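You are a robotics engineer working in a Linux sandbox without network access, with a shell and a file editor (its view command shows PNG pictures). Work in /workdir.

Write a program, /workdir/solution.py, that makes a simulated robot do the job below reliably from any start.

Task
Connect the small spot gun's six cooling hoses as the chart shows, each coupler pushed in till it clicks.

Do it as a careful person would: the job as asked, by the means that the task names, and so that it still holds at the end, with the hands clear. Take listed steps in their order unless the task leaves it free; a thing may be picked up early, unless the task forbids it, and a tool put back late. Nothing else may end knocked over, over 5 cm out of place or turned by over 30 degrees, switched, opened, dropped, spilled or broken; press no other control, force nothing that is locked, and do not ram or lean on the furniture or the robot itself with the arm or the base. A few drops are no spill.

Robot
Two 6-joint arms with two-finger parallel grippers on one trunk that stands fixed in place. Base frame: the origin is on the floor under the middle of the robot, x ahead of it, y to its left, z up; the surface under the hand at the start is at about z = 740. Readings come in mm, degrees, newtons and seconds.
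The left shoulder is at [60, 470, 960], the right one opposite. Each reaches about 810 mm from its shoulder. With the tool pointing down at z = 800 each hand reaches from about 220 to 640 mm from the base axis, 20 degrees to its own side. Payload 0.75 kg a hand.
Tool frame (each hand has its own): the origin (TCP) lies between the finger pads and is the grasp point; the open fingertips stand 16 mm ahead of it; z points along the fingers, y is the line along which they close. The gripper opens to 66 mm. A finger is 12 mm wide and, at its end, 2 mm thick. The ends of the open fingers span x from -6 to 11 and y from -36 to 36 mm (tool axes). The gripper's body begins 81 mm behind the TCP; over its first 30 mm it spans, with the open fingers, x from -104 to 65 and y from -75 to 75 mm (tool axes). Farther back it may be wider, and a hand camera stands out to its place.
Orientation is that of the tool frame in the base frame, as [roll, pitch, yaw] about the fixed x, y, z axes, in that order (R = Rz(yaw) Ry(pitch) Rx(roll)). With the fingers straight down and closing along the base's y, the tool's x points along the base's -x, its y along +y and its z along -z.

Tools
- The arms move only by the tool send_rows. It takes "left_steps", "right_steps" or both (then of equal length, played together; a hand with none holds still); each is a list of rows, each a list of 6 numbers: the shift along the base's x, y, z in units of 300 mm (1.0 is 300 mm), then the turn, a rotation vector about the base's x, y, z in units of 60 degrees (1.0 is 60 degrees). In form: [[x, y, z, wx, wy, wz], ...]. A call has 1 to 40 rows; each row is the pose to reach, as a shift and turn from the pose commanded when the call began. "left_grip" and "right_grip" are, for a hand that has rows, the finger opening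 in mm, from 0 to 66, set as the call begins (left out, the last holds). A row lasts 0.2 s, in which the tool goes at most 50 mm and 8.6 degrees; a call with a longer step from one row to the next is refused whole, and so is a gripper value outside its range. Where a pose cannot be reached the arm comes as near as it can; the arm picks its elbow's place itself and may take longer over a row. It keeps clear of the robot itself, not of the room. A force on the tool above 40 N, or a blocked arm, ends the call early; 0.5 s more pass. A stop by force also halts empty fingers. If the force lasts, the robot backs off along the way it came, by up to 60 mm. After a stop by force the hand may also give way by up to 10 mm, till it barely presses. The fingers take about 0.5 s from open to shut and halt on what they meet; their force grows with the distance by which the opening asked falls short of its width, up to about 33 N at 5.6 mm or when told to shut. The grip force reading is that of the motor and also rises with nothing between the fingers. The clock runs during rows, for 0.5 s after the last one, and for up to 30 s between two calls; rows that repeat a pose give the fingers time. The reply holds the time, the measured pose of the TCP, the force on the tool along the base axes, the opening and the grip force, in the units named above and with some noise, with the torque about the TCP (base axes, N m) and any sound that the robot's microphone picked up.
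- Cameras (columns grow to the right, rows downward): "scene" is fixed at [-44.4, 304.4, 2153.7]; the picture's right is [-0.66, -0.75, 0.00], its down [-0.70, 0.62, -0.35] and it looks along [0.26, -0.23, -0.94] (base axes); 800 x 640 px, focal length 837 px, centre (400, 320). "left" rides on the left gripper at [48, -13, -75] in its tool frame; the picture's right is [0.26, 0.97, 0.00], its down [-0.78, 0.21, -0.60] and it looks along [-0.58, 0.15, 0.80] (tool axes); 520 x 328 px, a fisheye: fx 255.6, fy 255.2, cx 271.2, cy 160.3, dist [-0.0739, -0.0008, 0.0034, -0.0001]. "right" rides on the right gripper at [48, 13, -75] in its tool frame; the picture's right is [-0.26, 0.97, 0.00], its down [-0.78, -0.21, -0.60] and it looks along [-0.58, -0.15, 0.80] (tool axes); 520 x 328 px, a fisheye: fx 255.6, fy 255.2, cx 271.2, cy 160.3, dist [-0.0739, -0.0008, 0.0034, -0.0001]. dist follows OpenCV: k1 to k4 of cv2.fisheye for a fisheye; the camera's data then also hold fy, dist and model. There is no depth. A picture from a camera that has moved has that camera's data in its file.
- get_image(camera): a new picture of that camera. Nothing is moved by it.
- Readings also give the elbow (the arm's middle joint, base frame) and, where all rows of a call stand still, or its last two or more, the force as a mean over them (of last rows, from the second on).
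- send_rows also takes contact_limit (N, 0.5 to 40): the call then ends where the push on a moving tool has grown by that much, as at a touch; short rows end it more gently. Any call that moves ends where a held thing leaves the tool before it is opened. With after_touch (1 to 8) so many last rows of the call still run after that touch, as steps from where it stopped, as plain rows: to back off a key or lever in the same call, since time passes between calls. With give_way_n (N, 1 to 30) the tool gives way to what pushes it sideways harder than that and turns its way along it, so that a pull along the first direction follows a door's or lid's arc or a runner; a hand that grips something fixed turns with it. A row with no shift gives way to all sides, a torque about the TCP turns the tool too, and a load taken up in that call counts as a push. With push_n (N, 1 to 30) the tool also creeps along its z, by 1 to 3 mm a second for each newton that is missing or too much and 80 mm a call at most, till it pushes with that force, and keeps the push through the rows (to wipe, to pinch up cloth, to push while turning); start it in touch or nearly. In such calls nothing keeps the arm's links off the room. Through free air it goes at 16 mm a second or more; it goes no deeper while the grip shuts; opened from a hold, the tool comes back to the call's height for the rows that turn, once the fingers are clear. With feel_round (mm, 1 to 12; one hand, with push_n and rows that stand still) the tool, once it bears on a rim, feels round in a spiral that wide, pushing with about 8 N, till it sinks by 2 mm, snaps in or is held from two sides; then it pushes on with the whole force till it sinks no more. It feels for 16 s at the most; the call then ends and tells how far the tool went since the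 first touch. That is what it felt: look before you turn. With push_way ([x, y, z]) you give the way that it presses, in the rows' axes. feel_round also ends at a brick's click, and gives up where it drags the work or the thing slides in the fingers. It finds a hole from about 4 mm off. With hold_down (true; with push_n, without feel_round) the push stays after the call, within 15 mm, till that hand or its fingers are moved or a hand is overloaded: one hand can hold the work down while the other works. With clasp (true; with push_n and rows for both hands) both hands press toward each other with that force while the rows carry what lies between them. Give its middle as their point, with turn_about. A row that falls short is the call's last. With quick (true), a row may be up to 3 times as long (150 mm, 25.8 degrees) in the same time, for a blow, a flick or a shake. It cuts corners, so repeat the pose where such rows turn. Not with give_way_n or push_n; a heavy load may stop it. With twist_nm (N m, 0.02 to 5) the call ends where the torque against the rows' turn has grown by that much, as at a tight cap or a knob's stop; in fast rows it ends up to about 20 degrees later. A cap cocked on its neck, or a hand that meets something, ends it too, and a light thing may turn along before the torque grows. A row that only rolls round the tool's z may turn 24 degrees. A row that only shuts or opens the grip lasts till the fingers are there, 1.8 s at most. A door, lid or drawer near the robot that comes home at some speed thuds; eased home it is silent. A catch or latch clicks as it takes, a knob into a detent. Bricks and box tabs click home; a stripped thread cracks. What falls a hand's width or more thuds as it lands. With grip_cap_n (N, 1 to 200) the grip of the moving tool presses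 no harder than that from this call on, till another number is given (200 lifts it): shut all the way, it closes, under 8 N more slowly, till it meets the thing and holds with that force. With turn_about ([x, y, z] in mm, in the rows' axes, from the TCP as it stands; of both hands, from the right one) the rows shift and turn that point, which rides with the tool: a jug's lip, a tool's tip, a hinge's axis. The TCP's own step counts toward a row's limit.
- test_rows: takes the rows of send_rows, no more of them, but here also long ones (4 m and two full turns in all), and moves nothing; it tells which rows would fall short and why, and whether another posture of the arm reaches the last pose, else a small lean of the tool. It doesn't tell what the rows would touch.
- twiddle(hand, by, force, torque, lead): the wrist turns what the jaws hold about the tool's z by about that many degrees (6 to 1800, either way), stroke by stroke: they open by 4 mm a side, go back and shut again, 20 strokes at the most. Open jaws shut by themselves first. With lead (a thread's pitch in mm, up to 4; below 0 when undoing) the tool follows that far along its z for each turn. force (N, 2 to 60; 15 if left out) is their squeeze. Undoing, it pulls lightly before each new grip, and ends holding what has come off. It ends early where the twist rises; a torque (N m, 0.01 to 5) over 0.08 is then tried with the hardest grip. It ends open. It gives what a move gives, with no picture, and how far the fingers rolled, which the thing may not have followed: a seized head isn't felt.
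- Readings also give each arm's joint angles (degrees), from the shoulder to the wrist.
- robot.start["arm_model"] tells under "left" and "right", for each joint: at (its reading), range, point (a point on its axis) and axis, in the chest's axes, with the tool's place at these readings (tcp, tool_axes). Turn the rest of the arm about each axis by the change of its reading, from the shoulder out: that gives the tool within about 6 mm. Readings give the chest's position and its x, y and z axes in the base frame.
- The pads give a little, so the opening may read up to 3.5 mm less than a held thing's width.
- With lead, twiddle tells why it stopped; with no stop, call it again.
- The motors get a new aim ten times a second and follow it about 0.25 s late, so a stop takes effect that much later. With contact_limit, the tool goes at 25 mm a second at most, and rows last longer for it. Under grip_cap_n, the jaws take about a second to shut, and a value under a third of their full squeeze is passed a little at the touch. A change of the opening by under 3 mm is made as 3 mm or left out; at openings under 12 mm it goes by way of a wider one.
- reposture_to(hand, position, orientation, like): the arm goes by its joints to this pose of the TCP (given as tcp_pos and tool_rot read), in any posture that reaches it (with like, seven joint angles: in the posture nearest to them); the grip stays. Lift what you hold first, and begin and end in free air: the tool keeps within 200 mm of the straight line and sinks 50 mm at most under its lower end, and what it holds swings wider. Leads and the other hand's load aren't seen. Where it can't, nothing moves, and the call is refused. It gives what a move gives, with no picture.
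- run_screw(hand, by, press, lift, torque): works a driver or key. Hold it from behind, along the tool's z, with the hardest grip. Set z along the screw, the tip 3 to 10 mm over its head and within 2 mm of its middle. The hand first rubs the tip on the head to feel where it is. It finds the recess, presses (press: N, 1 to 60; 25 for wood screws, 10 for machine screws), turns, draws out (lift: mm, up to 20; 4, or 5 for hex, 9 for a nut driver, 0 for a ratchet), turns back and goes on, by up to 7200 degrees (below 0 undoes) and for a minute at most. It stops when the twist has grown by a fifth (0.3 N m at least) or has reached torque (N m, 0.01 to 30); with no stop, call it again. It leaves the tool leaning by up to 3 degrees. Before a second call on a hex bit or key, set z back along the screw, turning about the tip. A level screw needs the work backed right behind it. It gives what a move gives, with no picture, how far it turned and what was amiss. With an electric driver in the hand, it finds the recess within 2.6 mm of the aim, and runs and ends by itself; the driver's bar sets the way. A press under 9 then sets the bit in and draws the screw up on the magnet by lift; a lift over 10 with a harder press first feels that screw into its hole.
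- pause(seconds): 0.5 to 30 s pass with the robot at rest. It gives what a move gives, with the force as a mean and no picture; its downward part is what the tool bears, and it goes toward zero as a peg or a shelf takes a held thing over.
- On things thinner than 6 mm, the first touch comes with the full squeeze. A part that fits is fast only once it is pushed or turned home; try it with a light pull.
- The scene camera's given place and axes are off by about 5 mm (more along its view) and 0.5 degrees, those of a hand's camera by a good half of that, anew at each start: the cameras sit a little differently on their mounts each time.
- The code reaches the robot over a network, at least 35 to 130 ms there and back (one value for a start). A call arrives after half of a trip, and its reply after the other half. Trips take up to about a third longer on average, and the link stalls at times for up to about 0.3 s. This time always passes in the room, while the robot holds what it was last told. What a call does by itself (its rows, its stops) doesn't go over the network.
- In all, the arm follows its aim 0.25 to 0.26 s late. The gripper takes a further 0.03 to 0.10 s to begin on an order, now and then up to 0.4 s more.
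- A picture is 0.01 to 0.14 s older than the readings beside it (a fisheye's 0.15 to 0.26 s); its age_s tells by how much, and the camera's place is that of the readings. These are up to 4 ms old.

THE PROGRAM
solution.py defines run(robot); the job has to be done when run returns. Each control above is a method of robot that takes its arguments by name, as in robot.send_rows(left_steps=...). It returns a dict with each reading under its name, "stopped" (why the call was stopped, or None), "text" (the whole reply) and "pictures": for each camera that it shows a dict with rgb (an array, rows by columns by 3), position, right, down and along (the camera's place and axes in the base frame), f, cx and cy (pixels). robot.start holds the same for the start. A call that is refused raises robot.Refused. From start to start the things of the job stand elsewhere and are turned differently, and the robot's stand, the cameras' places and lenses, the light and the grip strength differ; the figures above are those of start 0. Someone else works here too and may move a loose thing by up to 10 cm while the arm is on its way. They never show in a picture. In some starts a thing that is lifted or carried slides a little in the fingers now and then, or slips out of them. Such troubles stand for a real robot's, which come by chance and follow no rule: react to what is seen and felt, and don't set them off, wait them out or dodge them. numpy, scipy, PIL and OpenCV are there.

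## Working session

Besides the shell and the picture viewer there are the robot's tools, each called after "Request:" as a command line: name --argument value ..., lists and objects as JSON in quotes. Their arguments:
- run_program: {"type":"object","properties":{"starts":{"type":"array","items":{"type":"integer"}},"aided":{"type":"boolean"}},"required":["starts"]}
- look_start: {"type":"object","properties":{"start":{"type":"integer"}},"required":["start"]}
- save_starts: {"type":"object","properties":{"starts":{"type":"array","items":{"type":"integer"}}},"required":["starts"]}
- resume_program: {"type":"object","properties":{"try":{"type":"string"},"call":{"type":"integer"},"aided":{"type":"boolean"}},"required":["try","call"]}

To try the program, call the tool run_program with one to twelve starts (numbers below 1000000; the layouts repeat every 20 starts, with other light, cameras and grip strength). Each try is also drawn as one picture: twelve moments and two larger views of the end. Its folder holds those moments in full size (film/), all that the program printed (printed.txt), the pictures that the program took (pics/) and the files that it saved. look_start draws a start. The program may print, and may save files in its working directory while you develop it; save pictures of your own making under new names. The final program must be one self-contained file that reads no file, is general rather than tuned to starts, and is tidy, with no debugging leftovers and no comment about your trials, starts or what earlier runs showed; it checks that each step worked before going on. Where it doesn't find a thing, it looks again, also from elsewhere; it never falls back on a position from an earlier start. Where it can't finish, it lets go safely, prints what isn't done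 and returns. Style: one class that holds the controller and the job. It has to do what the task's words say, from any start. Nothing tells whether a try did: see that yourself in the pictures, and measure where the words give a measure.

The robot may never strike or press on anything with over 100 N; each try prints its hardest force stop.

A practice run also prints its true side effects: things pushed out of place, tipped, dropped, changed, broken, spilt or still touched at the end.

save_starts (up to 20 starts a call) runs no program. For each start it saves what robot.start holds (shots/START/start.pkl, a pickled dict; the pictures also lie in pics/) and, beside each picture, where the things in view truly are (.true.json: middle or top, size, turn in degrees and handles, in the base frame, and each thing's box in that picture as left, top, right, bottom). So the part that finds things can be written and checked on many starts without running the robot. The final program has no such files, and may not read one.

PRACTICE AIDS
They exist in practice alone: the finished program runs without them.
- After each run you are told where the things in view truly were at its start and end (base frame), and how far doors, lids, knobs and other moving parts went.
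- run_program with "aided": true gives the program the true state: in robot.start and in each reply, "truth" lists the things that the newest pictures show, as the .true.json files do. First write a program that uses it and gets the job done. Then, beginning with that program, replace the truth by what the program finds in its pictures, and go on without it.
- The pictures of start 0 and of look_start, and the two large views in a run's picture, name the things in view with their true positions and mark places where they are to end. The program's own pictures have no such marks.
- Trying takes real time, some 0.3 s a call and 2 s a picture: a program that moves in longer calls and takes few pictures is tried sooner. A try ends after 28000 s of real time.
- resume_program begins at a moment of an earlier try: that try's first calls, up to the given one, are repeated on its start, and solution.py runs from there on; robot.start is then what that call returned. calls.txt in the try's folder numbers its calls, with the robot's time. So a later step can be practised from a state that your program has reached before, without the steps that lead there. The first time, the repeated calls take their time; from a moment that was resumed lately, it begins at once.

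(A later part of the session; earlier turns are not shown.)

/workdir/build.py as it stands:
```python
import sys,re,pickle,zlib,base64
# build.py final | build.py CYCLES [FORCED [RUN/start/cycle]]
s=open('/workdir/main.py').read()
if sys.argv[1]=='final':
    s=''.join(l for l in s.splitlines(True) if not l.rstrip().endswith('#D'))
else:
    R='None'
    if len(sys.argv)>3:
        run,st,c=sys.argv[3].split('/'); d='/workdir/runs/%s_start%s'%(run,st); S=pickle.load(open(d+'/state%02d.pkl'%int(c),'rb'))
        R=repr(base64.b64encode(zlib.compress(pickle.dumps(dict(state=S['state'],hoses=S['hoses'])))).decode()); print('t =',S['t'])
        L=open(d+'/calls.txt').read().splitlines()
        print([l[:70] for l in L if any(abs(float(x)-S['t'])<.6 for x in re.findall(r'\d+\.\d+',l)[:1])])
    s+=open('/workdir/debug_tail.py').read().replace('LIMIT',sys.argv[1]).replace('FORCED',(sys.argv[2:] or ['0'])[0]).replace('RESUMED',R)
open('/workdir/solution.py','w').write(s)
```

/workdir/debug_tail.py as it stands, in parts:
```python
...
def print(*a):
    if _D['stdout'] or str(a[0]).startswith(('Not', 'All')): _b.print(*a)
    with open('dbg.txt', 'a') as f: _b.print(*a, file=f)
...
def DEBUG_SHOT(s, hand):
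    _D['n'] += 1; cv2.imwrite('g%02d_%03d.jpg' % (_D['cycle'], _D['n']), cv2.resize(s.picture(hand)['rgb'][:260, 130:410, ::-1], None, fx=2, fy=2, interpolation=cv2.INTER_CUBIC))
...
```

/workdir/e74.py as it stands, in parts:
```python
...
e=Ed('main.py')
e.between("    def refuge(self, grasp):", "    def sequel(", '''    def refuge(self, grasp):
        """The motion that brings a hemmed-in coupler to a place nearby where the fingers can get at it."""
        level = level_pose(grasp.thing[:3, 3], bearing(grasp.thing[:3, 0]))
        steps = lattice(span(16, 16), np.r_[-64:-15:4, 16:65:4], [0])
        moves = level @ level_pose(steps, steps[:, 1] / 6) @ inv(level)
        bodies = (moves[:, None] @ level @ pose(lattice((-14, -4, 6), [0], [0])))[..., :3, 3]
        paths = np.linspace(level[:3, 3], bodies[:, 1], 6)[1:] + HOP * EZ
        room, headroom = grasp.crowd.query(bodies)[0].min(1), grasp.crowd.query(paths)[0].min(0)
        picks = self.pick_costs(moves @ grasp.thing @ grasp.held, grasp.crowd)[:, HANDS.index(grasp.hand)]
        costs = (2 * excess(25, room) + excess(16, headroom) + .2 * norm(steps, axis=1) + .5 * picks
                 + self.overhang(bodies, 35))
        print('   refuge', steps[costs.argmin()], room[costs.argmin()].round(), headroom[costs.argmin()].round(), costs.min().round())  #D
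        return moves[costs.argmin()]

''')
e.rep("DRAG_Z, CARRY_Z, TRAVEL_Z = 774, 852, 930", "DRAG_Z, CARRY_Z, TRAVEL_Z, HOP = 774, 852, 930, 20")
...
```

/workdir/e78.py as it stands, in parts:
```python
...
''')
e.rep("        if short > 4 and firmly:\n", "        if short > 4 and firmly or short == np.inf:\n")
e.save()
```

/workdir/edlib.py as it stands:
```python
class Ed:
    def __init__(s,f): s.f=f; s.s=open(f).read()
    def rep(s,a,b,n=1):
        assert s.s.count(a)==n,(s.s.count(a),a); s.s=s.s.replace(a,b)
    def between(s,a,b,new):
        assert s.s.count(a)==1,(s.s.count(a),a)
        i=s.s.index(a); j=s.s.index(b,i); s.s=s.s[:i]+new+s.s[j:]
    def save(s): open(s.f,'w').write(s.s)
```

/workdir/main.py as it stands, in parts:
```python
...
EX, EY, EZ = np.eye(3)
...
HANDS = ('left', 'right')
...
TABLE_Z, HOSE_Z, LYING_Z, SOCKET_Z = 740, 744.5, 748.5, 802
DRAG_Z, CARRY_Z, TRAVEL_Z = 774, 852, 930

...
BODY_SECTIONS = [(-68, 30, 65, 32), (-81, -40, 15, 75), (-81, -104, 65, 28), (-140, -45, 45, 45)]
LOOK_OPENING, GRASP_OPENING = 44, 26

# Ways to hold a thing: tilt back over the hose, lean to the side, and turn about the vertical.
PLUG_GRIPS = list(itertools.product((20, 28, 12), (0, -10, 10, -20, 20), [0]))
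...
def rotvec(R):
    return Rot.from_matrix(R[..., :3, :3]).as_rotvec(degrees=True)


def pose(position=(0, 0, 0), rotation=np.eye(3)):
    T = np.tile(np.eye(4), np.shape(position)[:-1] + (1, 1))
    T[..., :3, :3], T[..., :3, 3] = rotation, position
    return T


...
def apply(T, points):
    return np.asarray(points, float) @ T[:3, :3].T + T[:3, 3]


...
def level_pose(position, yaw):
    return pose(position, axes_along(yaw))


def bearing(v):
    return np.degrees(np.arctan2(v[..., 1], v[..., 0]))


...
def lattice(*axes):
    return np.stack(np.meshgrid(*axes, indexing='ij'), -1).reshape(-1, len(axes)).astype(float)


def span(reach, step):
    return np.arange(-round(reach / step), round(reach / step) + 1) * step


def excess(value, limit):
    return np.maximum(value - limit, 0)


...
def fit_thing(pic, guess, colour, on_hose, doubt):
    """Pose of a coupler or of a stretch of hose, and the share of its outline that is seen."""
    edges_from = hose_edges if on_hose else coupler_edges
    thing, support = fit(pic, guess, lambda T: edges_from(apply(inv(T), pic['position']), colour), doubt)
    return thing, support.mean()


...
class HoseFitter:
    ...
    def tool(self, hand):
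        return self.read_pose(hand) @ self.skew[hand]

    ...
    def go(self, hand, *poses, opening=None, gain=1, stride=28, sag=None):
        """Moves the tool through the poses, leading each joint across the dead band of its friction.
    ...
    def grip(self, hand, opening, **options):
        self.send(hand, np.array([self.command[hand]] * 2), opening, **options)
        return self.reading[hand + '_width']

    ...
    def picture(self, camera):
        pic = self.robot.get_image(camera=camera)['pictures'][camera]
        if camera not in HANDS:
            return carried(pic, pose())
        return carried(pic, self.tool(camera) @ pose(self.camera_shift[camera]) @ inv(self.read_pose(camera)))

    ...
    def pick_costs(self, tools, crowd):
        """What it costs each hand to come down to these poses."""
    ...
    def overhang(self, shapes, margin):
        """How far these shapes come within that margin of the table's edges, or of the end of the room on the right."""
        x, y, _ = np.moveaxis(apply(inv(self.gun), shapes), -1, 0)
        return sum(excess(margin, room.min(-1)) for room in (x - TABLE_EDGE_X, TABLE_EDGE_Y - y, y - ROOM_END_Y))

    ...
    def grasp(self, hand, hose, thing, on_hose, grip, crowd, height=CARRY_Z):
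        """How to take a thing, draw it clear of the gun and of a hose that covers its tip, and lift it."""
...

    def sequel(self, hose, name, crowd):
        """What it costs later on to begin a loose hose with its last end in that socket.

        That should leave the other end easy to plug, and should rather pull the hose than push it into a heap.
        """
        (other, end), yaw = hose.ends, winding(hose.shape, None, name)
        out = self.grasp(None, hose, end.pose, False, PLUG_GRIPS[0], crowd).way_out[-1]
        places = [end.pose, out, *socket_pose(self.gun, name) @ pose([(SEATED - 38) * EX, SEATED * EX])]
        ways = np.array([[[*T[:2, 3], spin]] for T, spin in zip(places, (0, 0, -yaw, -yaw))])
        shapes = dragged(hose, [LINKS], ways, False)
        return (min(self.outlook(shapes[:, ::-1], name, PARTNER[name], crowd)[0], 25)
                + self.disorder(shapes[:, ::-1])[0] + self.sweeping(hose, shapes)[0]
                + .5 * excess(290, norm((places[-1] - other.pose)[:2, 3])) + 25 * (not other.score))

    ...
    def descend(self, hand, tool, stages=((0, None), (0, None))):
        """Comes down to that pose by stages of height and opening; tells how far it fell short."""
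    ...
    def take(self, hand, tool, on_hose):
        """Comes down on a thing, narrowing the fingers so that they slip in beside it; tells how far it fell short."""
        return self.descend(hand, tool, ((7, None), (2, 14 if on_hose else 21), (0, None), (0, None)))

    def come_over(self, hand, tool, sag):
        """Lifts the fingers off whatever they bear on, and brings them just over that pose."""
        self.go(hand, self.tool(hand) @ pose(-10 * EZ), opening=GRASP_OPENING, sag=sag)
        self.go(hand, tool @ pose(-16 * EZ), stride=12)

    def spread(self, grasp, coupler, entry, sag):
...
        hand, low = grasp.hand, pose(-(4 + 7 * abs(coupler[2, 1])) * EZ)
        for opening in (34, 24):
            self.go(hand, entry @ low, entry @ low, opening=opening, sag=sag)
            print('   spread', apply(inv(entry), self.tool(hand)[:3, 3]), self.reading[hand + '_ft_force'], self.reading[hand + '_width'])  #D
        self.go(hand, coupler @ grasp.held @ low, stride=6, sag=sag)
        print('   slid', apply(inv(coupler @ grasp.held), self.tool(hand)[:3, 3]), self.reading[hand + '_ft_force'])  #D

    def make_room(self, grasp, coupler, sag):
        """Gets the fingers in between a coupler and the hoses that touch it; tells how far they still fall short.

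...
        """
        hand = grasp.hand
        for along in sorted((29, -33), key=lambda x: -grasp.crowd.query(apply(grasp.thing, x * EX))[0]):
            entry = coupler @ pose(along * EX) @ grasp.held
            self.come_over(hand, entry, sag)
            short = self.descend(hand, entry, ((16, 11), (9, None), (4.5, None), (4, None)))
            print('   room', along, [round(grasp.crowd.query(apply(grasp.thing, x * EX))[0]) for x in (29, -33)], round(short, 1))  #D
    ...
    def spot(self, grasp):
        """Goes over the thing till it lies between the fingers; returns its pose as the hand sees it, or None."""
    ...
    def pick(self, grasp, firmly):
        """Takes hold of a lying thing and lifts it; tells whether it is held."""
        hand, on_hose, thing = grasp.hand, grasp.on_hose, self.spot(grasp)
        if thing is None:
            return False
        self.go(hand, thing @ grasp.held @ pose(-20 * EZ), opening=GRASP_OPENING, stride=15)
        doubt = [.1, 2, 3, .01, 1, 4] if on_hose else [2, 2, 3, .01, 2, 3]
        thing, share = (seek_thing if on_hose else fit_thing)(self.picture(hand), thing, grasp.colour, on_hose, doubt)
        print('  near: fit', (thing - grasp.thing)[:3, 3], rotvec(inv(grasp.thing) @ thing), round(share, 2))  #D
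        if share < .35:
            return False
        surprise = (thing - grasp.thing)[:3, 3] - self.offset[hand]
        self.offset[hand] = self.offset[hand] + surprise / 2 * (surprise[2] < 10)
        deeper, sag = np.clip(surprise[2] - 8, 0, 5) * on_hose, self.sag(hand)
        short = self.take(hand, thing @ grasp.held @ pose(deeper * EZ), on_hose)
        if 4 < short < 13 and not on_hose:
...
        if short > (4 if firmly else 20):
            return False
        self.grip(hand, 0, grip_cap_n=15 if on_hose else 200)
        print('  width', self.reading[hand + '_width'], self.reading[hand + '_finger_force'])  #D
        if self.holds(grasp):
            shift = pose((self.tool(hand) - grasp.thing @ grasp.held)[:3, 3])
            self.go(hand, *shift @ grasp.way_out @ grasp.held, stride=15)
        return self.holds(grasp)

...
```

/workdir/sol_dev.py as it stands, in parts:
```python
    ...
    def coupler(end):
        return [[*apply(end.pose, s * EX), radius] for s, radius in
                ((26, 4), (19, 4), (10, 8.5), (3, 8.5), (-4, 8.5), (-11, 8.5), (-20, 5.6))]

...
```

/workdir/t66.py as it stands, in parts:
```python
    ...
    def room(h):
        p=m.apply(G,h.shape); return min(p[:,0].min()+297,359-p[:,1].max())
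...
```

Request:
resume_program --try "051_start234" --call 426

```text
start 234: the program ran to its end; ended at 751 s after 26 calls; force stops 0; side effects: none; picture: runs/057_start234/film.png
truly, at the start (base frame, mm): blue cooling hose middle [261.0, -72.0, 746.0]; blue hose coupler middle [217.0, 171.0, 749.0], turned -71.0 degrees; blue hose coupler middle [246.0, -319.0, 748.0], turned -12.0 degrees; blue cooling hose middle [219.0, 23.0, 745.0]; blue hose coupler middle [236.0, 272.0, 748.0], turned -3.0 degrees; blue hose coupler middle [210.0, -225.0, 748.0], turned -1.0 degrees; blue cooling hose middle [302.0, -53.0, 745.0]; blue hose coupler middle [293.0, 197.0, 748.0], turned 9.0 degrees; blue hose coupler middle [302.0, -303.0, 748.0], turned 3.0 degrees; red cooling hose middle [426.0, 120.0, 745.0]; red hose coupler middle [422.0, 370.0, 748.0], turned 4.0 degrees; red hose coupler middle [430.0, -130.0, 748.0], turned 1.0 degrees; red cooling hose middle [369.0, -5.0, 745.0]; red hose coupler middle [377.0, 245.0, 748.0], turned 6.0 degrees; red hose coupler middle [361.0, -255.0, 748.0], turned -1.0 degrees; red cooling hose middle [418.0, 34.0, 749.0]
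truly, at the end (base frame, mm): blue cooling hose middle [266.0, -63.0, 773.0]; blue hose coupler middle [198.0, 137.0, 748.0], turned -19.0 degrees; blue hose coupler middle [472.0, -155.0, 802.0], turned -90.0 degrees; blue cooling hose middle [187.0, -42.0, 743.0]; blue hose coupler middle [236.0, 198.0, 749.0], turned -24.0 degrees; blue hose coupler middle [209.0, -287.0, 749.0], turned -162.0 degrees; blue cooling hose middle [365.0, -131.0, 777.0]; blue hose coupler middle [472.0, 18.0, 802.0], turned -85.0 degrees; blue hose coupler middle [472.0, -285.0, 802.0], turned -93.0 degrees; red cooling hose middle [355.0, -206.0, 771.0]; red hose coupler middle [472.0, -90.0, 802.0], turned -21.0 degrees; red hose coupler middle [472.0, -321.0, 802.0], turned 92.0 degrees; red cooling hose middle [355.0, 94.0, 775.0]; red hose coupler middle [472.0, 220.0, 802.0], turned -89.0 degrees; red hose coupler middle [471.0, -18.0, 802.0], turned -90.0 degrees; red cooling hose middle [354.0, -82.0, 788.0]
cycle limit
```

```bash
cd /workdir && d=$(ls -d runs/* | tail -1) && echo $d && cut -c1-160 $d/dbg.txt | grep -v "^   tip\|option\|press\|!!"; python3 build.py 70; cp main.py main_058.py
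```

```text
runs/057_start234
  blue [-88, -72, -68, -53] [['3', 'E', 16], ['C', ((228, 208), 0.77), 8], [((242, 286), 0.85), ((215, -214), 0.81), 8]]
  red [-124, -54, -34, 4] [['B', '4', 9], ['F', '6', 14], ['D', '5', 20]]
== 1 t=711 real=9 -80 left blue (228,208) yaw 97 end tilt 20 lean 20 -> 2 0
  aside -7.8 0.96
  hover: reg [ 3.8 -3.5 -4.9] 0.96 fit [ 1.1 -3.6 -6.8] [-0.  -3.1 -0.2] clear 0.67
  near: fit [-1.  -5.2 -7. ] [ 0.  -4.6 -1.2] 0.6
   at [-1.5 -2.  -9. ] [8.9, -8.2, 11.5]
   at [-1.3 -1.9 -8.2] [8.4, -2.9, 18.9]
   at [ -0.7   0.3 -16.4] [2.0, -2.1, 3.1]
   at [-0.3 -0.5 -8.5] [3.3, -3.2, 4.4]
   at [ 0.7 -0.1 -4.8] [3.8, -4.0, 4.7]
   at [ 0.9  0.3 -3.9] [7.6, -9.1, -3.0]
   room 29 [17, 7] 3.9
   spread [-0.7  1.3 -7.6] [-2.5, -0.3, -4.8] 33.4
   spread [-1.1 -0.2 -4.2] [-7.5, 8.6, 5.0] 24.4
   slid [-2.8 -1.3 -5.6] [-7.2, 12.8, 6.4]
   anew [-23.8   6.8   0.2] [  0.   -1.7 -10.6] 0.62
   slid [-3.2 -1.2 -4.3] [-5.8, 12.7, 3.3]
   anew [-21.5   5.2  -0.7] [ 0.  -1.  -4.2] 0.51
   slid [-3.1 -2.5 -3.5] [-6.1, 15.4, 7.0]
   anew [-22.    4.6  -0.8] [ 0.  -0.3 -3.2] 0.48
  FAILED
  blue [-70, -54, -52, -36] [['3', 'E', 15], ['C', ((201, 150), 0.78), 10], [((213, -275), 0.8), ((240, 212), 0.85), 13]]
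  red [-127, -56, -21, 15] [['B', '4', 8], ['F', '6', 13], ['D', '5', 18]]
== 2 t=751 real=105 -108 right blue (213,-275) yaw -73 end tilt 20 lean -24 flip -> ~ (290,-299) yaw -83
```

```bash
cd /workdir && cat > e80.py <<'E'
from edlib import Ed
e=Ed('main.py')
e.between("    def spread(self, grasp, coupler, entry, sag):", "    def spot(self, grasp):", '''    def spread(self, grasp, coupler, entry, sag):
        """Pushes hoses away with the fingers and slides these to the coupler's body, just off the table."""
        hand, low = grasp.hand, pose(-(4 + 7 * abs(coupler[2, 1])) * EZ)
        for opening in (34, 24):
            self.go(hand, entry @ low, entry @ low, opening=opening, sag=sag)
            print('   spread', apply(inv(entry), self.tool(hand)[:3, 3]), self.reading[hand + '_ft_force'], self.reading[hand + '_width'])  #D
        self.go(hand, coupler @ grasp.held @ low, stride=6, sag=sag)
        print('   slid', apply(inv(coupler @ grasp.held), self.tool(hand)[:3, 3]), self.reading[hand + '_ft_force'])  #D

    def make_room(self, grasp, coupler, sag):
        """Gets the fingers in between a coupler and the hoses that touch it; tells how far they still fall short.

        They slip in astride its thin nose or neck, whichever has more room. If the coupler has been drawn along on the
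        way to its body, it is taken from above.
        """
        hand = grasp.hand
        for along in sorted((29, -33), key=lambda x: -grasp.crowd.query(apply(grasp.thing, x * EX))[0]):
            entry = coupler @ pose(along * EX) @ grasp.held
            self.come_over(hand, entry, sag)
            short = self.descend(hand, entry, ((16, 11), (9, None), (4.5, None), (4, None)))
            print('   room', along, [round(grasp.crowd.query(apply(grasp.thing, x * EX))[0]) for x in (29, -33)], round(short, 1))  #D
            DEBUG_SHOT(self, hand)  #D
            if short < 6:
                self.spread(grasp, coupler, entry, sag)
                break
        found, share = fit_thing(self.picture(hand), coupler, grasp.colour, False, [9, 3, 1.5, .01, 2, 4])
        print('   anew', (inv(coupler) @ found)[:3, 3], rotvec(inv(coupler) @ found), round(share, 2))  #D
        if share < .35:
            return np.inf
        if short < 6 and norm((found - coupler)[:3, 3]) < 9:
            return self.descend(hand, found @ grasp.held, ((5, None), (3, 21), (0, None), (0, None)))
        self.come_over(hand, found @ grasp.held, sag)
        return self.take(hand, found @ grasp.held, False)

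''')
e.save()
E
python3 e80.py && python3 build.py 1 0 051/234/14 && python3 -c "import solution"; awk 'length>120 && !/#D$/' main.py
```

```text
t = 711.4
['426 711.4 s send_rows', '427 711.5 s get_image']
```

Request:
resume_program --try "051_start234" --call 426

```text
start 234: the program ran to its end; ended at 753 s after 27 calls; force stops 0; side effects: none; picture: runs/058_start234/film.png
truly, at the start (base frame, mm): blue cooling hose middle [261.0, -72.0, 746.0]; blue hose coupler middle [217.0, 171.0, 749.0], turned -71.0 degrees; blue hose coupler middle [246.0, -319.0, 748.0], turned -12.0 degrees; blue cooling hose middle [219.0, 23.0, 745.0]; blue hose coupler middle [236.0, 272.0, 748.0], turned -3.0 degrees; blue hose coupler middle [210.0, -225.0, 748.0], turned -1.0 degrees; blue cooling hose middle [302.0, -53.0, 745.0]; blue hose coupler middle [293.0, 197.0, 748.0], turned 9.0 degrees; blue hose coupler middle [302.0, -303.0, 748.0], turned 3.0 degrees; red cooling hose middle [426.0, 120.0, 745.0]; red hose coupler middle [422.0, 370.0, 748.0], turned 4.0 degrees; red hose coupler middle [430.0, -130.0, 748.0], turned 1.0 degrees; red cooling hose middle [369.0, -5.0, 745.0]; red hose coupler middle [377.0, 245.0, 748.0], turned 6.0 degrees; red hose coupler middle [361.0, -255.0, 748.0], turned -1.0 degrees; red cooling hose middle [418.0, 34.0, 749.0]
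truly, at the end (base frame, mm): blue cooling hose middle [283.0, -40.0, 774.0]; blue hose coupler middle [214.0, 178.0, 749.0], turned -5.0 degrees; blue hose coupler middle [472.0, -155.0, 802.0], turned -90.0 degrees; blue cooling hose middle [213.0, 4.0, 745.0]; blue hose coupler middle [247.0, 251.0, 749.0], turned -16.0 degrees; blue hose coupler middle [209.0, -245.0, 749.0], turned -178.0 degrees; blue cooling hose middle [365.0, -131.0, 777.0]; blue hose coupler middle [472.0, 18.0, 802.0], turned -85.0 degrees; blue hose coupler middle [472.0, -285.0, 802.0], turned -93.0 degrees; red cooling hose middle [355.0, -206.0, 771.0]; red hose coupler middle [472.0, -90.0, 802.0], turned -21.0 degrees; red hose coupler middle [472.0, -321.0, 802.0], turned 92.0 degrees; red cooling hose middle [355.0, 94.0, 775.0]; red hose coupler middle [472.0, 220.0, 802.0], turned -89.0 degrees; red hose coupler middle [471.0, -18.0, 802.0], turned -90.0 degrees; red cooling hose middle [354.0, -81.0, 788.0]
cycle limit
```

```bash
cd /workdir && d=$(ls -d runs/* | tail -1) && echo $d && cut -c1-160 $d/dbg.txt | grep -v "^   tip\|option\|press\|!!"; python3 build.py 70; cp main.py main_058.py
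```

```text
runs/058_start234
  blue [-88, -72, -68, -53] [['3', 'E', 16], ['C', ((228, 208), 0.77), 8], [((242, 286), 0.85), ((215, -214), 0.81), 8]]
  red [-124, -54, -34, 4] [['B', '4', 9], ['F', '6', 14], ['D', '5', 20]]
== 1 t=711 real=8 -80 left blue (228,208) yaw 97 end tilt 20 lean 20 -> 2 0
  aside -7.7 0.96
  hover: reg [ 3.8 -3.5 -4.9] 0.96 fit [ 1.4 -3.8 -6.6] [ 0.  -3.1 -0.4] clear 0.62
  near: fit [-1.1 -5.  -7. ] [ 0.  -4.3 -1.7] 0.58
   at [-1.5 -1.3 -9.5] [5.5, -4.7, 9.1]
   at [-1.1 -1.8 -8.3] [9.0, -4.1, 19.9]
   at [ -0.8  -0.6 -15.7] [3.1, -3.3, 4.4]
   at [ 0.1 -0.7 -8.1] [3.5, -3.5, 3.8]
   at [ 0.1  0.5 -4.7] [2.9, -4.8, 5.2]
   at [ 0.3  0.6 -2.4] [-0.8, 2.5, 5.3]
   room 29 [17, 7] 2.4
   spread [-0.6  2.3 -7.3] [-0.6, -0.9, -5.0] 33.6
   spread [-0.2 -0.8 -6. ] [-5.0, 5.2, 5.3] 23.5
   slid [-2.3 -0.6 -6. ] [-5.1, 10.2, 5.0]
   anew [-24.1   7.4  -0.1] [ 0.  -1.6 -9.4] 0.54
   at [ 1.6 -0.2 -9.4] [5.6, -10.2, 7.2]
   at [ 0.6 -0.2 -7.7] [8.9, -14.2, 11.4]
   at [ 0.6 -0.5 -7.5] [9.6, -14.8, 20.3]
  FAILED
  blue [-77, -61, -59, -43] [['3', 'E', 15], ['C', ((218, 191), 0.78), 7], [((250, 265), 0.88), ((213, -233), 0.8), 9]]
  red [-123, -52, -32, 4] [['B', '4', 8], ['F', '6', 15], ['D', '5', 21]]
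== 2 t=753 real=81 -60 left blue (237,-9) yaw 112 hose tilt 0 lean 24 flip -> ~ (353,59) yaw 71
```

```bash
cd /workdir && cp main.py main_slide.py && cat > e81.py <<'E'
from edlib import Ed
e=Ed('main.py')
e.rep('''    def sequel(self, hose, name, crowd):''', '''    def refuge(self, grasp):
        """The motion that brings a hemmed-in coupler to a place nearby where the fingers can get at it."""
        level = level_pose(grasp.thing[:3, 3], bearing(grasp.thing[:3, 0]))
        steps = lattice(span(16, 16), np.r_[-64:-15:4, 16:65:4], [0])
        moves = level @ level_pose(steps, steps[:, 1] / 6) @ inv(level)
        bodies = (moves[:, None] @ level @ pose(lattice((-14, -4, 6), [0], [0])))[..., :3, 3]
        paths = np.linspace(level[:3, 3], bodies[:, 1], 6)[1:] + HOP * EZ
        room, headroom = grasp.crowd.query(bodies)[0].min(1), grasp.crowd.query(paths)[0].min(0)
        picks = self.pick_costs(moves @ grasp.thing @ grasp.held, grasp.crowd)[:, HANDS.index(grasp.hand)]
        costs = (2 * excess(27, room) + excess(18, headroom) + .2 * norm(steps, axis=1) + .5 * picks
                 + self.overhang(bodies, 35))
        print('   refuge', steps[costs.argmin()], room[costs.argmin()].round(), headroom[costs.argmin()].round(), costs.min().round())  #D
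        return moves[costs.argmin()]

    def sequel(self, hose, name, crowd):''')
e.rep("DRAG_Z, CARRY_Z, TRAVEL_Z = 774, 852, 930", "DRAG_Z, CARRY_Z, TRAVEL_Z, HOP = 774, 852, 930, 28")
e.between("    def come_over(self, hand, tool, sag):", "    def spot(self, grasp):", '''    def come_over(self, hand, tool, sag):
        """Lifts the fingers off whatever they bear on, and brings them just over that pose."""
        self.go(hand, self.tool(hand) @ pose(-12 * EZ), opening=GRASP_OPENING, sag=sag)
        self.go(hand, tool @ pose(-18 * EZ), stride=12)

    def make_room(self, grasp, coupler, sag):
        """Moves a coupler away from the hoses that touch it, by its thin nose or neck; returns its new pose."""
        hand, move, hop = grasp.hand, self.refuge(grasp), pose(HOP * EZ)
        for along, opening in sorted(THIN_HOLDS, key=lambda hold: -grasp.crowd.query(apply(grasp.thing, hold[0] * EX))[0]):
            tool = coupler @ pose(along * EX) @ grasp.held
            self.come_over(hand, tool, sag)
            short = self.descend(hand, tool, ((17, opening), (9, None), (3.5, None), (3, None)))
            print('   room', along, [round(grasp.crowd.query(apply(grasp.thing, x * EX))[0]) for x, _ in THIN_HOLDS], round(short, 1))  #D
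            DEBUG_SHOT(self, hand)  #D
            if short < 6 and 5 < self.grip(hand, 0, grip_cap_n=200) < 12:
                print('   thin width', self.reading[hand + '_width'])  #D
                self.go(hand, hop @ tool, hop @ move @ tool, stride=10, sag=sag)
                print('   carried', self.reading[hand + '_width'])  #D
                DEBUG_SHOT(self, hand)  #D
                self.descend(hand, move @ tool, ((9, None), (4, None)))
                self.grip(hand, GRASP_OPENING)
                return move @ coupler
        return coupler

''')
e.rep("LOOK_OPENING, GRASP_OPENING = 44, 26\n", "LOOK_OPENING, GRASP_OPENING = 44, 26\nTHIN_HOLDS = [(27, 11), (-24, 13)]  # a coupler's nose and neck: how far from the usual hold, and the opening\n")
e.rep('''            short = self.make_room(grasp, thing, sag)
''','''            thing = self.make_room(grasp, thing, sag)
            self.come_over(hand, thing @ grasp.held, sag)
            guess = thing  #D
            thing, share = fit_thing(self.picture(hand), thing, grasp.colour, False, [5, 5, 3, .01, 3, 6])
            print('   anew', (inv(guess) @ thing)[:3, 3], rotvec(inv(guess) @ thing), round(share, 2))  #D
            if share < .35:
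                return False
            short = self.take(hand, thing @ grasp.held, False)
''')
e.rep("        if short > (4 if firmly else 20):\n", "        if short > 4 and firmly:\n")
e.save()
E
python3 e81.py && python3 build.py 1 0 051/234/14 && python3 -c "import solution"; awk 'length>120 && !/#D$/' main.py
```

```text
t = 711.4
['426 711.4 s send_rows', '427 711.5 s get_image']
        for along, opening in sorted(THIN_HOLDS, key=lambda hold: -grasp.crowd.query(apply(grasp.thing, hold[0] * EX))[0]):
```

Request:
resume_program --try "051_start234" --call 426

```text
start 234: the program ran to its end; ended at 757 s after 31 calls; force stops 0; side effects: none; picture: runs/059_start234/film.png
truly, at the start (base frame, mm): blue cooling hose middle [261.0, -72.0, 746.0]; blue hose coupler middle [217.0, 171.0, 749.0], turned -71.0 degrees; blue hose coupler middle [246.0, -319.0, 748.0], turned -12.0 degrees; blue cooling hose middle [219.0, 23.0, 745.0]; blue hose coupler middle [236.0, 272.0, 748.0], turned -3.0 degrees; blue hose coupler middle [210.0, -225.0, 748.0], turned -1.0 degrees; blue cooling hose middle [302.0, -53.0, 745.0]; blue hose coupler middle [293.0, 197.0, 748.0], turned 9.0 degrees; blue hose coupler middle [302.0, -303.0, 748.0], turned 3.0 degrees; red cooling hose middle [426.0, 120.0, 745.0]; red hose coupler middle [422.0, 370.0, 748.0], turned 4.0 degrees; red hose coupler middle [430.0, -130.0, 748.0], turned 1.0 degrees; red cooling hose middle [369.0, -5.0, 745.0]; red hose coupler middle [377.0, 245.0, 748.0], turned 6.0 degrees; red hose coupler middle [361.0, -255.0, 748.0], turned -1.0 degrees; red cooling hose middle [418.0, 34.0, 749.0]
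truly, at the end (base frame, mm): blue cooling hose middle [300.0, -30.0, 771.0]; blue hose coupler middle [261.0, 195.0, 749.0], turned -8.0 degrees; blue hose coupler middle [472.0, -155.0, 802.0], turned -90.0 degrees; blue cooling hose middle [220.0, 22.0, 745.0]; blue hose coupler middle [236.0, 272.0, 749.0], turned -1.0 degrees; blue hose coupler middle [210.0, -227.0, 749.0], turned -178.0 degrees; blue cooling hose middle [365.0, -131.0, 777.0]; blue hose coupler middle [472.0, 18.0, 802.0], turned -85.0 degrees; blue hose coupler middle [472.0, -285.0, 802.0], turned -93.0 degrees; red cooling hose middle [355.0, -206.0, 771.0]; red hose coupler middle [472.0, -90.0, 802.0], turned -21.0 degrees; red hose coupler middle [472.0, -321.0, 802.0], turned 92.0 degrees; red cooling hose middle [355.0, 93.0, 775.0]; red hose coupler middle [472.0, 220.0, 802.0], turned -89.0 degrees; red hose coupler middle [471.0, -18.0, 802.0], turned -90.0 degrees; red cooling hose middle [354.0, -82.0, 786.0]
cycle limit
```

```bash
cd /workdir && d=$(ls -d runs/* | tail -1) && echo $d && cut -c1-160 $d/dbg.txt | grep -v "^   tip\|option\|press\|!!"
```

```text
runs/059_start234
  blue [-88, -72, -68, -53] [['3', 'E', 16], ['C', ((228, 208), 0.77), 8], [((242, 286), 0.85), ((215, -214), 0.81), 8]]
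  red [-124, -54, -34, 4] [['B', '4', 9], ['F', '6', 14], ['D', '5', 20]]
== 1 t=711 real=7 -80 left blue (228,208) yaw 97 end tilt 20 lean 20 -> 2 0
  aside -7.8 0.96
  hover: reg [ 3.8 -3.5 -4.9] 0.96 fit [ 1.2 -3.7 -6.7] [ 0.  -3.1 -0.3] clear 0.66
  near: fit [-1.2 -5.  -7.3] [ 0.  -4.2 -1.6] 0.59
   at [-1.4 -1.3 -9.3] [3.1, -0.7, 13.0]
   at [-1.2 -1.7 -8.7] [7.4, -1.8, 20.1]
   refuge [  0. -40.   0.] 28.0 32.0 8.0
   at [ -0.5  -0.5 -17.2] [3.2, -2.4, 4.1]
   at [-0.9 -0.2 -8.2] [3.6, -3.2, 4.3]
   at [ 0.4  0.4 -3.8] [4.2, -4.7, 5.0]
   at [ 0.1  1.3 -2.2] [-5.7, 5.9, 5.2]
   room 27 [16, 9] 2.2
   thin width 7.8
   carried 7.8
   at [-0.6 -0.1 -7.7] [-9.0, 10.0, 3.6]
   at [ 0.4 -1.4 -5.9] [3.7, -1.8, 3.8]
   anew [-8.6 -1.1  2.1] [ 0.  -5.4 -5.6] 0.75
   at [ 0.6 -1.1 -6.9] [-7.7, 13.1, 3.5]
   at [ 1.1 -1.5 -4.9] [7.7, -12.7, -3.8]
   at [ 0.9 -1.2 -4.7] [14.0, -17.8, 9.2]
   at [ 0.2 -0.1 -4.2] [10.2, -13.7, 10.7]
  FAILED
  blue [-90, -73, -72, -69] [['3', 'E', 14], ['C', ((266, 208), 0.87), 7], [((240, 286), 0.82), ((214, -214), 0.82), 7]]
  red [-121, -50, -32, 5] [['B', '4', 9], ['F', '6', 15], ['D', '5', 23]]
== 2 t=757 real=71 -99 left blue (266,208) yaw 82 end tilt 20 lean 10 -> 2 0
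```

```bash
cd /workdir && wc -l main.py main_050.py && diff main_050.py main.py | head -300; ls runs | tail -20
```

```text
  1661 main.py
  1628 main_050.py
  3289 total
39c39
< DRAG_Z, CARRY_Z, TRAVEL_Z = 774, 852, 930
---
> DRAG_Z, CARRY_Z, TRAVEL_Z, HOP = 774, 852, 930, 28
55a56
> THIN_HOLDS = [(27, 11), (-24, 13)]  # a coupler's nose and neck: how far from the usual hold, and the opening
77c78
< Grasp = namedtuple('Grasp', 'hand colour thing on_hose held way_out seat')
---
> Grasp = namedtuple('Grasp', 'hand colour thing on_hose held way_out seat crowd')
649,656d649
< def roomier_side(pic, coupler):
<     """The level direction from a lying coupler in which less is seen of other hoses."""
<     level = level_pose(coupler[:3, 3], bearing(coupler[:3, 0]))
<     flank = lattice(span(12, 3), np.arange(12, 24, 2), [0])
<     left, right = (sum(seen(pic, colour, apply(level, side * flank)).sum() for colour in CHART) for side in (1, -1))
<     return level[:3, 1] * (1 if left < right else -1)
< 
< 
886,887c879,883
<     def go(self, hand, *poses, opening=None, gain=1, stride=28):
<         """Moves the tool through the poses, leading each joint across the dead band of its friction."""
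---
>     def go(self, hand, *poses, opening=None, gain=1, stride=28, sag=None):
>         """Moves the tool through the poses, leading each joint across the dead band of its friction.
> 
>         The joints' present sag is allowed for, and so a push is kept up, unless their sag in free air is given.
>         """
889c885
<         side, sag, aims = self.side[hand], self.sag(hand), []
---
>         side, sag, aims = self.side[hand], self.sag(hand) if sag is None else sag, []
1128c1124,1138
<         return Grasp(hand, hose.colour, leaning, on_hose, holding(*grip, on_hose), np.array(way_out), None)
---
>         return Grasp(hand, hose.colour, leaning, on_hose, holding(*grip, on_hose), np.array(way_out), None, crowd)
> 
>     def refuge(self, grasp):
>         """The motion that brings a hemmed-in coupler to a place nearby where the fingers can get at it."""
>         level = level_pose(grasp.thing[:3, 3], bearing(grasp.thing[:3, 0]))
>         steps = lattice(span(16, 16), np.r_[-64:-15:4, 16:65:4], [0])
>         moves = level @ level_pose(steps, steps[:, 1] / 6) @ inv(level)
>         bodies = (moves[:, None] @ level @ pose(lattice((-14, -4, 6), [0], [0])))[..., :3, 3]
>         paths = np.linspace(level[:3, 3], bodies[:, 1], 6)[1:] + HOP * EZ
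>         room, headroom = grasp.crowd.query(bodies)[0].min(1), grasp.crowd.query(paths)[0].min(0)
>         picks = self.pick_costs(moves @ grasp.thing @ grasp.held, grasp.crowd)[:, HANDS.index(grasp.hand)]
>         costs = (2 * excess(27, room) + excess(18, headroom) + .2 * norm(steps, axis=1) + .5 * picks
>                  + self.overhang(bodies, 35))
>         print('   refuge', steps[costs.argmin()], room[costs.argmin()].round(), headroom[costs.argmin()].round(), costs.min().round())  #D
>         return moves[costs.argmin()]
1231c1241
<         grasp = Grasp(hand, hose.colour, end.pose @ rolled(roll), False, holding(20), way_out, end.socket)
---
>         grasp = Grasp(hand, hose.colour, end.pose @ rolled(roll), False, holding(20), way_out, end.socket, None)
1356,1358c1366,1368
<     def take(self, hand, tool, on_hose):
<         """Comes down on a thing, narrowing the fingers so that they slip in beside it; tells how far it fell short."""
<         for height, opening in ((7, None), (2, 14 if on_hose else 21), (0, None), (0, None)):
---
>     def descend(self, hand, tool, stages=((0, None), (0, None))):
>         """Comes down to that pose by stages of height and opening; tells how far it fell short."""
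>         for height, opening in stages:
1366,1375c1376,1402
<     def make_room(self, hand, tool, aside):
<         """Pushes a coupler each way with the open fingers and comes down again; tells how far they still fall short."""
<         for shift in (10, -10, 0):
<             lifted = self.tool(hand) @ pose(-2 * EZ)
<             self.go(hand, lifted, raised(pose(1.2 * shift * aside) @ tool, lifted[2, 3]), stride=6)
<             short = self.take(hand, pose(shift * aside) @ tool, False)
<             print('   room', shift, aside, round(short, 1))  #D
<             if short < 4:
<                 break
<         return short
---
>     def take(self, hand, tool, on_hose):
>         """Comes down on a thing, narrowing the fingers so that they slip in beside it; tells how far it fell short."""
>         return self.descend(hand, tool, ((7, None), (2, 14 if on_hose else 21), (0, None), (0, None)))
> 
>     def come_over(self, hand, tool, sag):
>         """Lifts the fingers off whatever they bear on, and brings them just over that pose."""
>         self.go(hand, self.tool(hand) @ pose(-12 * EZ), opening=GRASP_OPENING, sag=sag)
>         self.go(hand, tool @ pose(-18 * EZ), stride=12)
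> 
>     def make_room(self, grasp, coupler, sag):
>         """Moves a coupler away from the hoses that touch it, by its thin nose or neck; returns its new pose."""
>         hand, move, hop = grasp.hand, self.refuge(grasp), pose(HOP * EZ)
>         for along, opening in sorted(THIN_HOLDS, key=lambda hold: -grasp.crowd.query(apply(grasp.thing, hold[0] * EX))[0]):
>             tool = coupler @ pose(along * EX) @ grasp.held
>             self.come_over(hand, tool, sag)
>             short = self.descend(hand, tool, ((17, opening), (9, None), (3.5, None), (3, None)))
>             print('   room', along, [round(grasp.crowd.query(apply(grasp.thing, x * EX))[0]) for x, _ in THIN_HOLDS], round(short, 1))  #D
>             DEBUG_SHOT(self, hand)  #D
>             if short < 6 and 5 < self.grip(hand, 0, grip_cap_n=200) < 12:
>                 print('   thin width', self.reading[hand + '_width'])  #D
>                 self.go(hand, hop @ tool, hop @ move @ tool, stride=10, sag=sag)
>                 print('   carried', self.reading[hand + '_width'])  #D
>                 DEBUG_SHOT(self, hand)  #D
>                 self.descend(hand, move @ tool, ((9, None), (4, None)))
>                 self.grip(hand, GRASP_OPENING)
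>                 return move @ coupler
>         return coupler
1403,1404c1430
<         pic = self.picture(hand)
<         thing, share = (seek_thing if on_hose else fit_thing)(pic, thing, grasp.colour, on_hose, doubt)
---
>         thing, share = (seek_thing if on_hose else fit_thing)(self.picture(hand), thing, grasp.colour, on_hose, doubt)
1410c1436
<         deeper = np.clip(surprise[2] - 8, 0, 5) * on_hose
---
>         deeper, sag = np.clip(surprise[2] - 8, 0, 5) * on_hose, self.sag(hand)
1412,1413c1438,1446
<         if 4 < short < 13 and not on_hose and not self.overhang(grasp.thing[None, :3, 3], 30):
<             short = self.make_room(hand, thing @ grasp.held, roomier_side(pic, thing))
---
>         if 4 < short < 13 and not on_hose:
>             thing = self.make_room(grasp, thing, sag)
>             self.come_over(hand, thing @ grasp.held, sag)
>             guess = thing  #D
>             thing, share = fit_thing(self.picture(hand), thing, grasp.colour, False, [5, 5, 3, .01, 3, 6])
>             print('   anew', (inv(guess) @ thing)[:3, 3], rotvec(inv(guess) @ thing), round(share, 2))  #D
>             if share < .35:
>                 return False
>             short = self.take(hand, thing @ grasp.held, False)
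051_start222
051_start224
051_start225
051_start226
051_start227
051_start228
051_start229
051_start231
051_start232
051_start234
051_start236
051_start239
052_start234
053_start234
054_start234
055_start234
056_start234
057_start234
058_start234
059_start234
```

```bash
cd /workdir && sed -n 1,130p main.py
```

```text
"""Connects the spot gun's six cooling hoses as its chart shows.

The scene camera finds the gun and traces the hoses. One coupler at a time is then picked up and
pushed into its socket, guided by the camera of the hand that holds it. Lengths are in mm, angles in
degrees, and poses are 4 x 4 matrices in the base frame.
"""
import itertools
from collections import namedtuple
from functools import partial, reduce
from operator import itemgetter

import cv2
import numpy as np
from numpy.linalg import inv, norm
from scipy.spatial import KDTree
from scipy.spatial.transform import Rotation as Rot

EX, EY, EZ = np.eye(3)
DOWN = np.diag([-1., 1, -1, 1])
HANDS = ('left', 'right')

# The chart: the two sockets of each hose, the left one first.
CHART = {'blue': ['A1', '2C', '3E'], 'red': ['B4', '5D', '6F']}
PAIRS = [pair for pairs in CHART.values() for pair in pairs]
COLOUR = {name: colour for colour, pairs in CHART.items() for name in ''.join(pairs)}
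PARTNER = {a: b for pair in PAIRS for a, b in (pair, pair[::-1])}

# The gun's frame lies in the mouth of socket 1, with x into the socket and z up.
SOCKET_Y = dict(zip('AB123456CDEF', (166, 130, 0, -36, -72, -108, -144, -180, -245, -281, -374, -410)))
BORE_RADIUS, LABEL = 4.9, np.array([7.5, 0, 25.2])
GUN_BOXES = [((7, 130), (45, 250), (-24, 80)), ((7, 130), (-430, 45), (-22, 42)), ((70, 130), (-430, 45), (42, 85)),
             ((0, 7), (-420, 176), (-10, 10)), ((20, 130), (-400, 200), (-62, -22))]
TABLE_EDGE_X, TABLE_EDGE_Y, ROOM_END_Y = -297, 359, -560

# In the base frame: the robot's deck and an arm's foot, which the grippers must keep out of, and the heights of things.
DECK_BOXES = [((0, 179), (-1000, 1000), (0, 841)), ((0, 172), (410, 530), (0, 885)), ((0, 150), (385, 555), (0, 920))]
WORK_AREA = ((180, 560), (-520, 520))
TABLE_Z, HOSE_Z, LYING_Z, SOCKET_Z = 740, 744.5, 748.5, 802
DRAG_Z, CARRY_Z, TRAVEL_Z, HOP = 774, 852, 930, 28

# A coupler's frame lies in the middle of its body, with x toward its tip. Parts: from, to, radius, surface.
NOTHING, TINT, BRASS, STEEL = range(4)
COUPLER = [(-31, -25, 4.5, TINT), (-25, -15, 5.6, STEEL), (-15, 7, 8.5, TINT), (7, 14, 8.5, BRASS),
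           (14, 15, 8.2, TINT), (15, 29, 4.0, BRASS)]
TIP, SEATED, STUB, HOSE_LENGTH, LOOP_DEPTH, TRACE_STEP = 29, -15, 27, 446, 215, 5
LINKS, SPRINGINESS = 20, 500  # a hose as a chain from coupler to coupler; its stiffness over a coupler's friction

# In the tool's frame, with a finger's y counted from its pad: the finger's end as its camera sees it, and cross
# sections of fingers and gripper (z, least x, greatest x, greatest y).
FINGER_RIDGE, FINGER_TIP, FINGER_HEEL, FINGER_BACK = np.array(
    [[10.0, 9.1, 6.8], [8.3, .8, 19.4], [-1.7, .3, 18.1], [-8.7, 2.3, -.9]])
FINGER_SECTIONS = [(19.4, -2, 8.5, 2.5), (6.8, -6, 10, 9), (-6, -10, 11, 10), (-20, -13, 13, 14), (-34, -18, 15, 20),
                   (-48, -23, 20, 25), (-64, -28, 27, 28)]
BODY_SECTIONS = [(-68, 30, 65, 32), (-81, -40, 15, 75), (-81, -104, 65, 28), (-140, -45, 45, 45)]
LOOK_OPENING, GRASP_OPENING = 44, 26
THIN_HOLDS = [(27, 11), (-24, 13)]  # a coupler's nose and neck: how far from the usual hold, and the opening

# Ways to hold a thing: tilt back over the hose, lean to the side, and turn about the vertical.
PLUG_GRIPS = list(itertools.product((20, 28, 12), (0, -10, 10, -20, 20), [0]))
SHIFT_GRIPS = list(itertools.product((20, 0), (0, -12, 12, -24, 24, -35, 35), (0, 180)))

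# Pushes on a coupler in newtons, each with the depth that its tip must have reached before.
PUSHES = [(1, -9), (4, -9), (8, 1), (13, 6), (30, 7), (13, 7), (38, 7), (13, 7), (46, 7), (13, 7), (56, 7)]
PULLS = (13, 19, 26, 13, 33, 13, 40, 13, 48, 13, 56)

UPPER_ARM, FOREARM, HAND_LENGTH = 305.9, 300, 200
TOOL_IN_WRIST = np.column_stack([-EZ, EY, EX])
JOINT_RANGE = np.array([[-120, 10.5, 20, -120, 10, -168], [120, 175, 160, 120, 121, 168]])
DEAD_BAND = np.array([.14, 1.0, .33, .1, .22, .1])
STIFFNESS = np.array([220, 265, 227, 110, 110, 110])  # N m per radian

CHANNELS = {'red': (1, -2, .3), 'blue': (-.7, -.6, 1), 'brass': (.2, .8, -1), 'light': (.33, .33, .33)}

End = namedtuple('End', 'pose score socket')
Hose = namedtuple('Hose', 'colour shape ends doubt')
Trail = namedtuple('Trail', 'at yaw cost length parent sparse')
Edges = namedtuple('Edges', 'points along brighter channels')
Grasp = namedtuple('Grasp', 'hand colour thing on_hose held way_out seat crowd')
Plan = namedtuple('Plan', 'cost grasp socket goal')  # goal: the coupler's roll at the socket, or where to lay down


# Geometry

def unit(v):
    return v / np.maximum(norm(v, axis=-1, keepdims=True), 1e-12)


def turn(vector):
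    return Rot.from_rotvec(vector, degrees=True).as_matrix()


def rotvec(R):
    return Rot.from_matrix(R[..., :3, :3]).as_rotvec(degrees=True)


def pose(position=(0, 0, 0), rotation=np.eye(3)):
    T = np.tile(np.eye(4), np.shape(position)[:-1] + (1, 1))
    T[..., :3, :3], T[..., :3, 3] = rotation, position
    return T


def rolled(angle):
    return pose(rotation=turn(angle * EX))


def raised(T, height):
    return pose(np.maximum(T[..., :3, 3], [-np.inf, -np.inf, height]), T[..., :3, :3])


def apply(T, points):
    return np.asarray(points, float) @ T[:3, :3].T + T[:3, 3]


def heading(yaw, pitch=0):
    yaw, pitch = np.broadcast_arrays(np.radians(yaw), np.radians(pitch))
    return np.stack([np.cos(yaw) * np.cos(pitch), np.sin(yaw) * np.cos(pitch), np.sin(pitch)], -1)


def axes_along(yaw, pitch=0):
    return np.stack([heading(yaw, pitch), heading(yaw + 90), heading(yaw, pitch + 90)], -1)


def level_pose(position, yaw):
    return pose(position, axes_along(yaw))


def bearing(v):
    return np.degrees(np.arctan2(v[..., 1], v[..., 0]))
```

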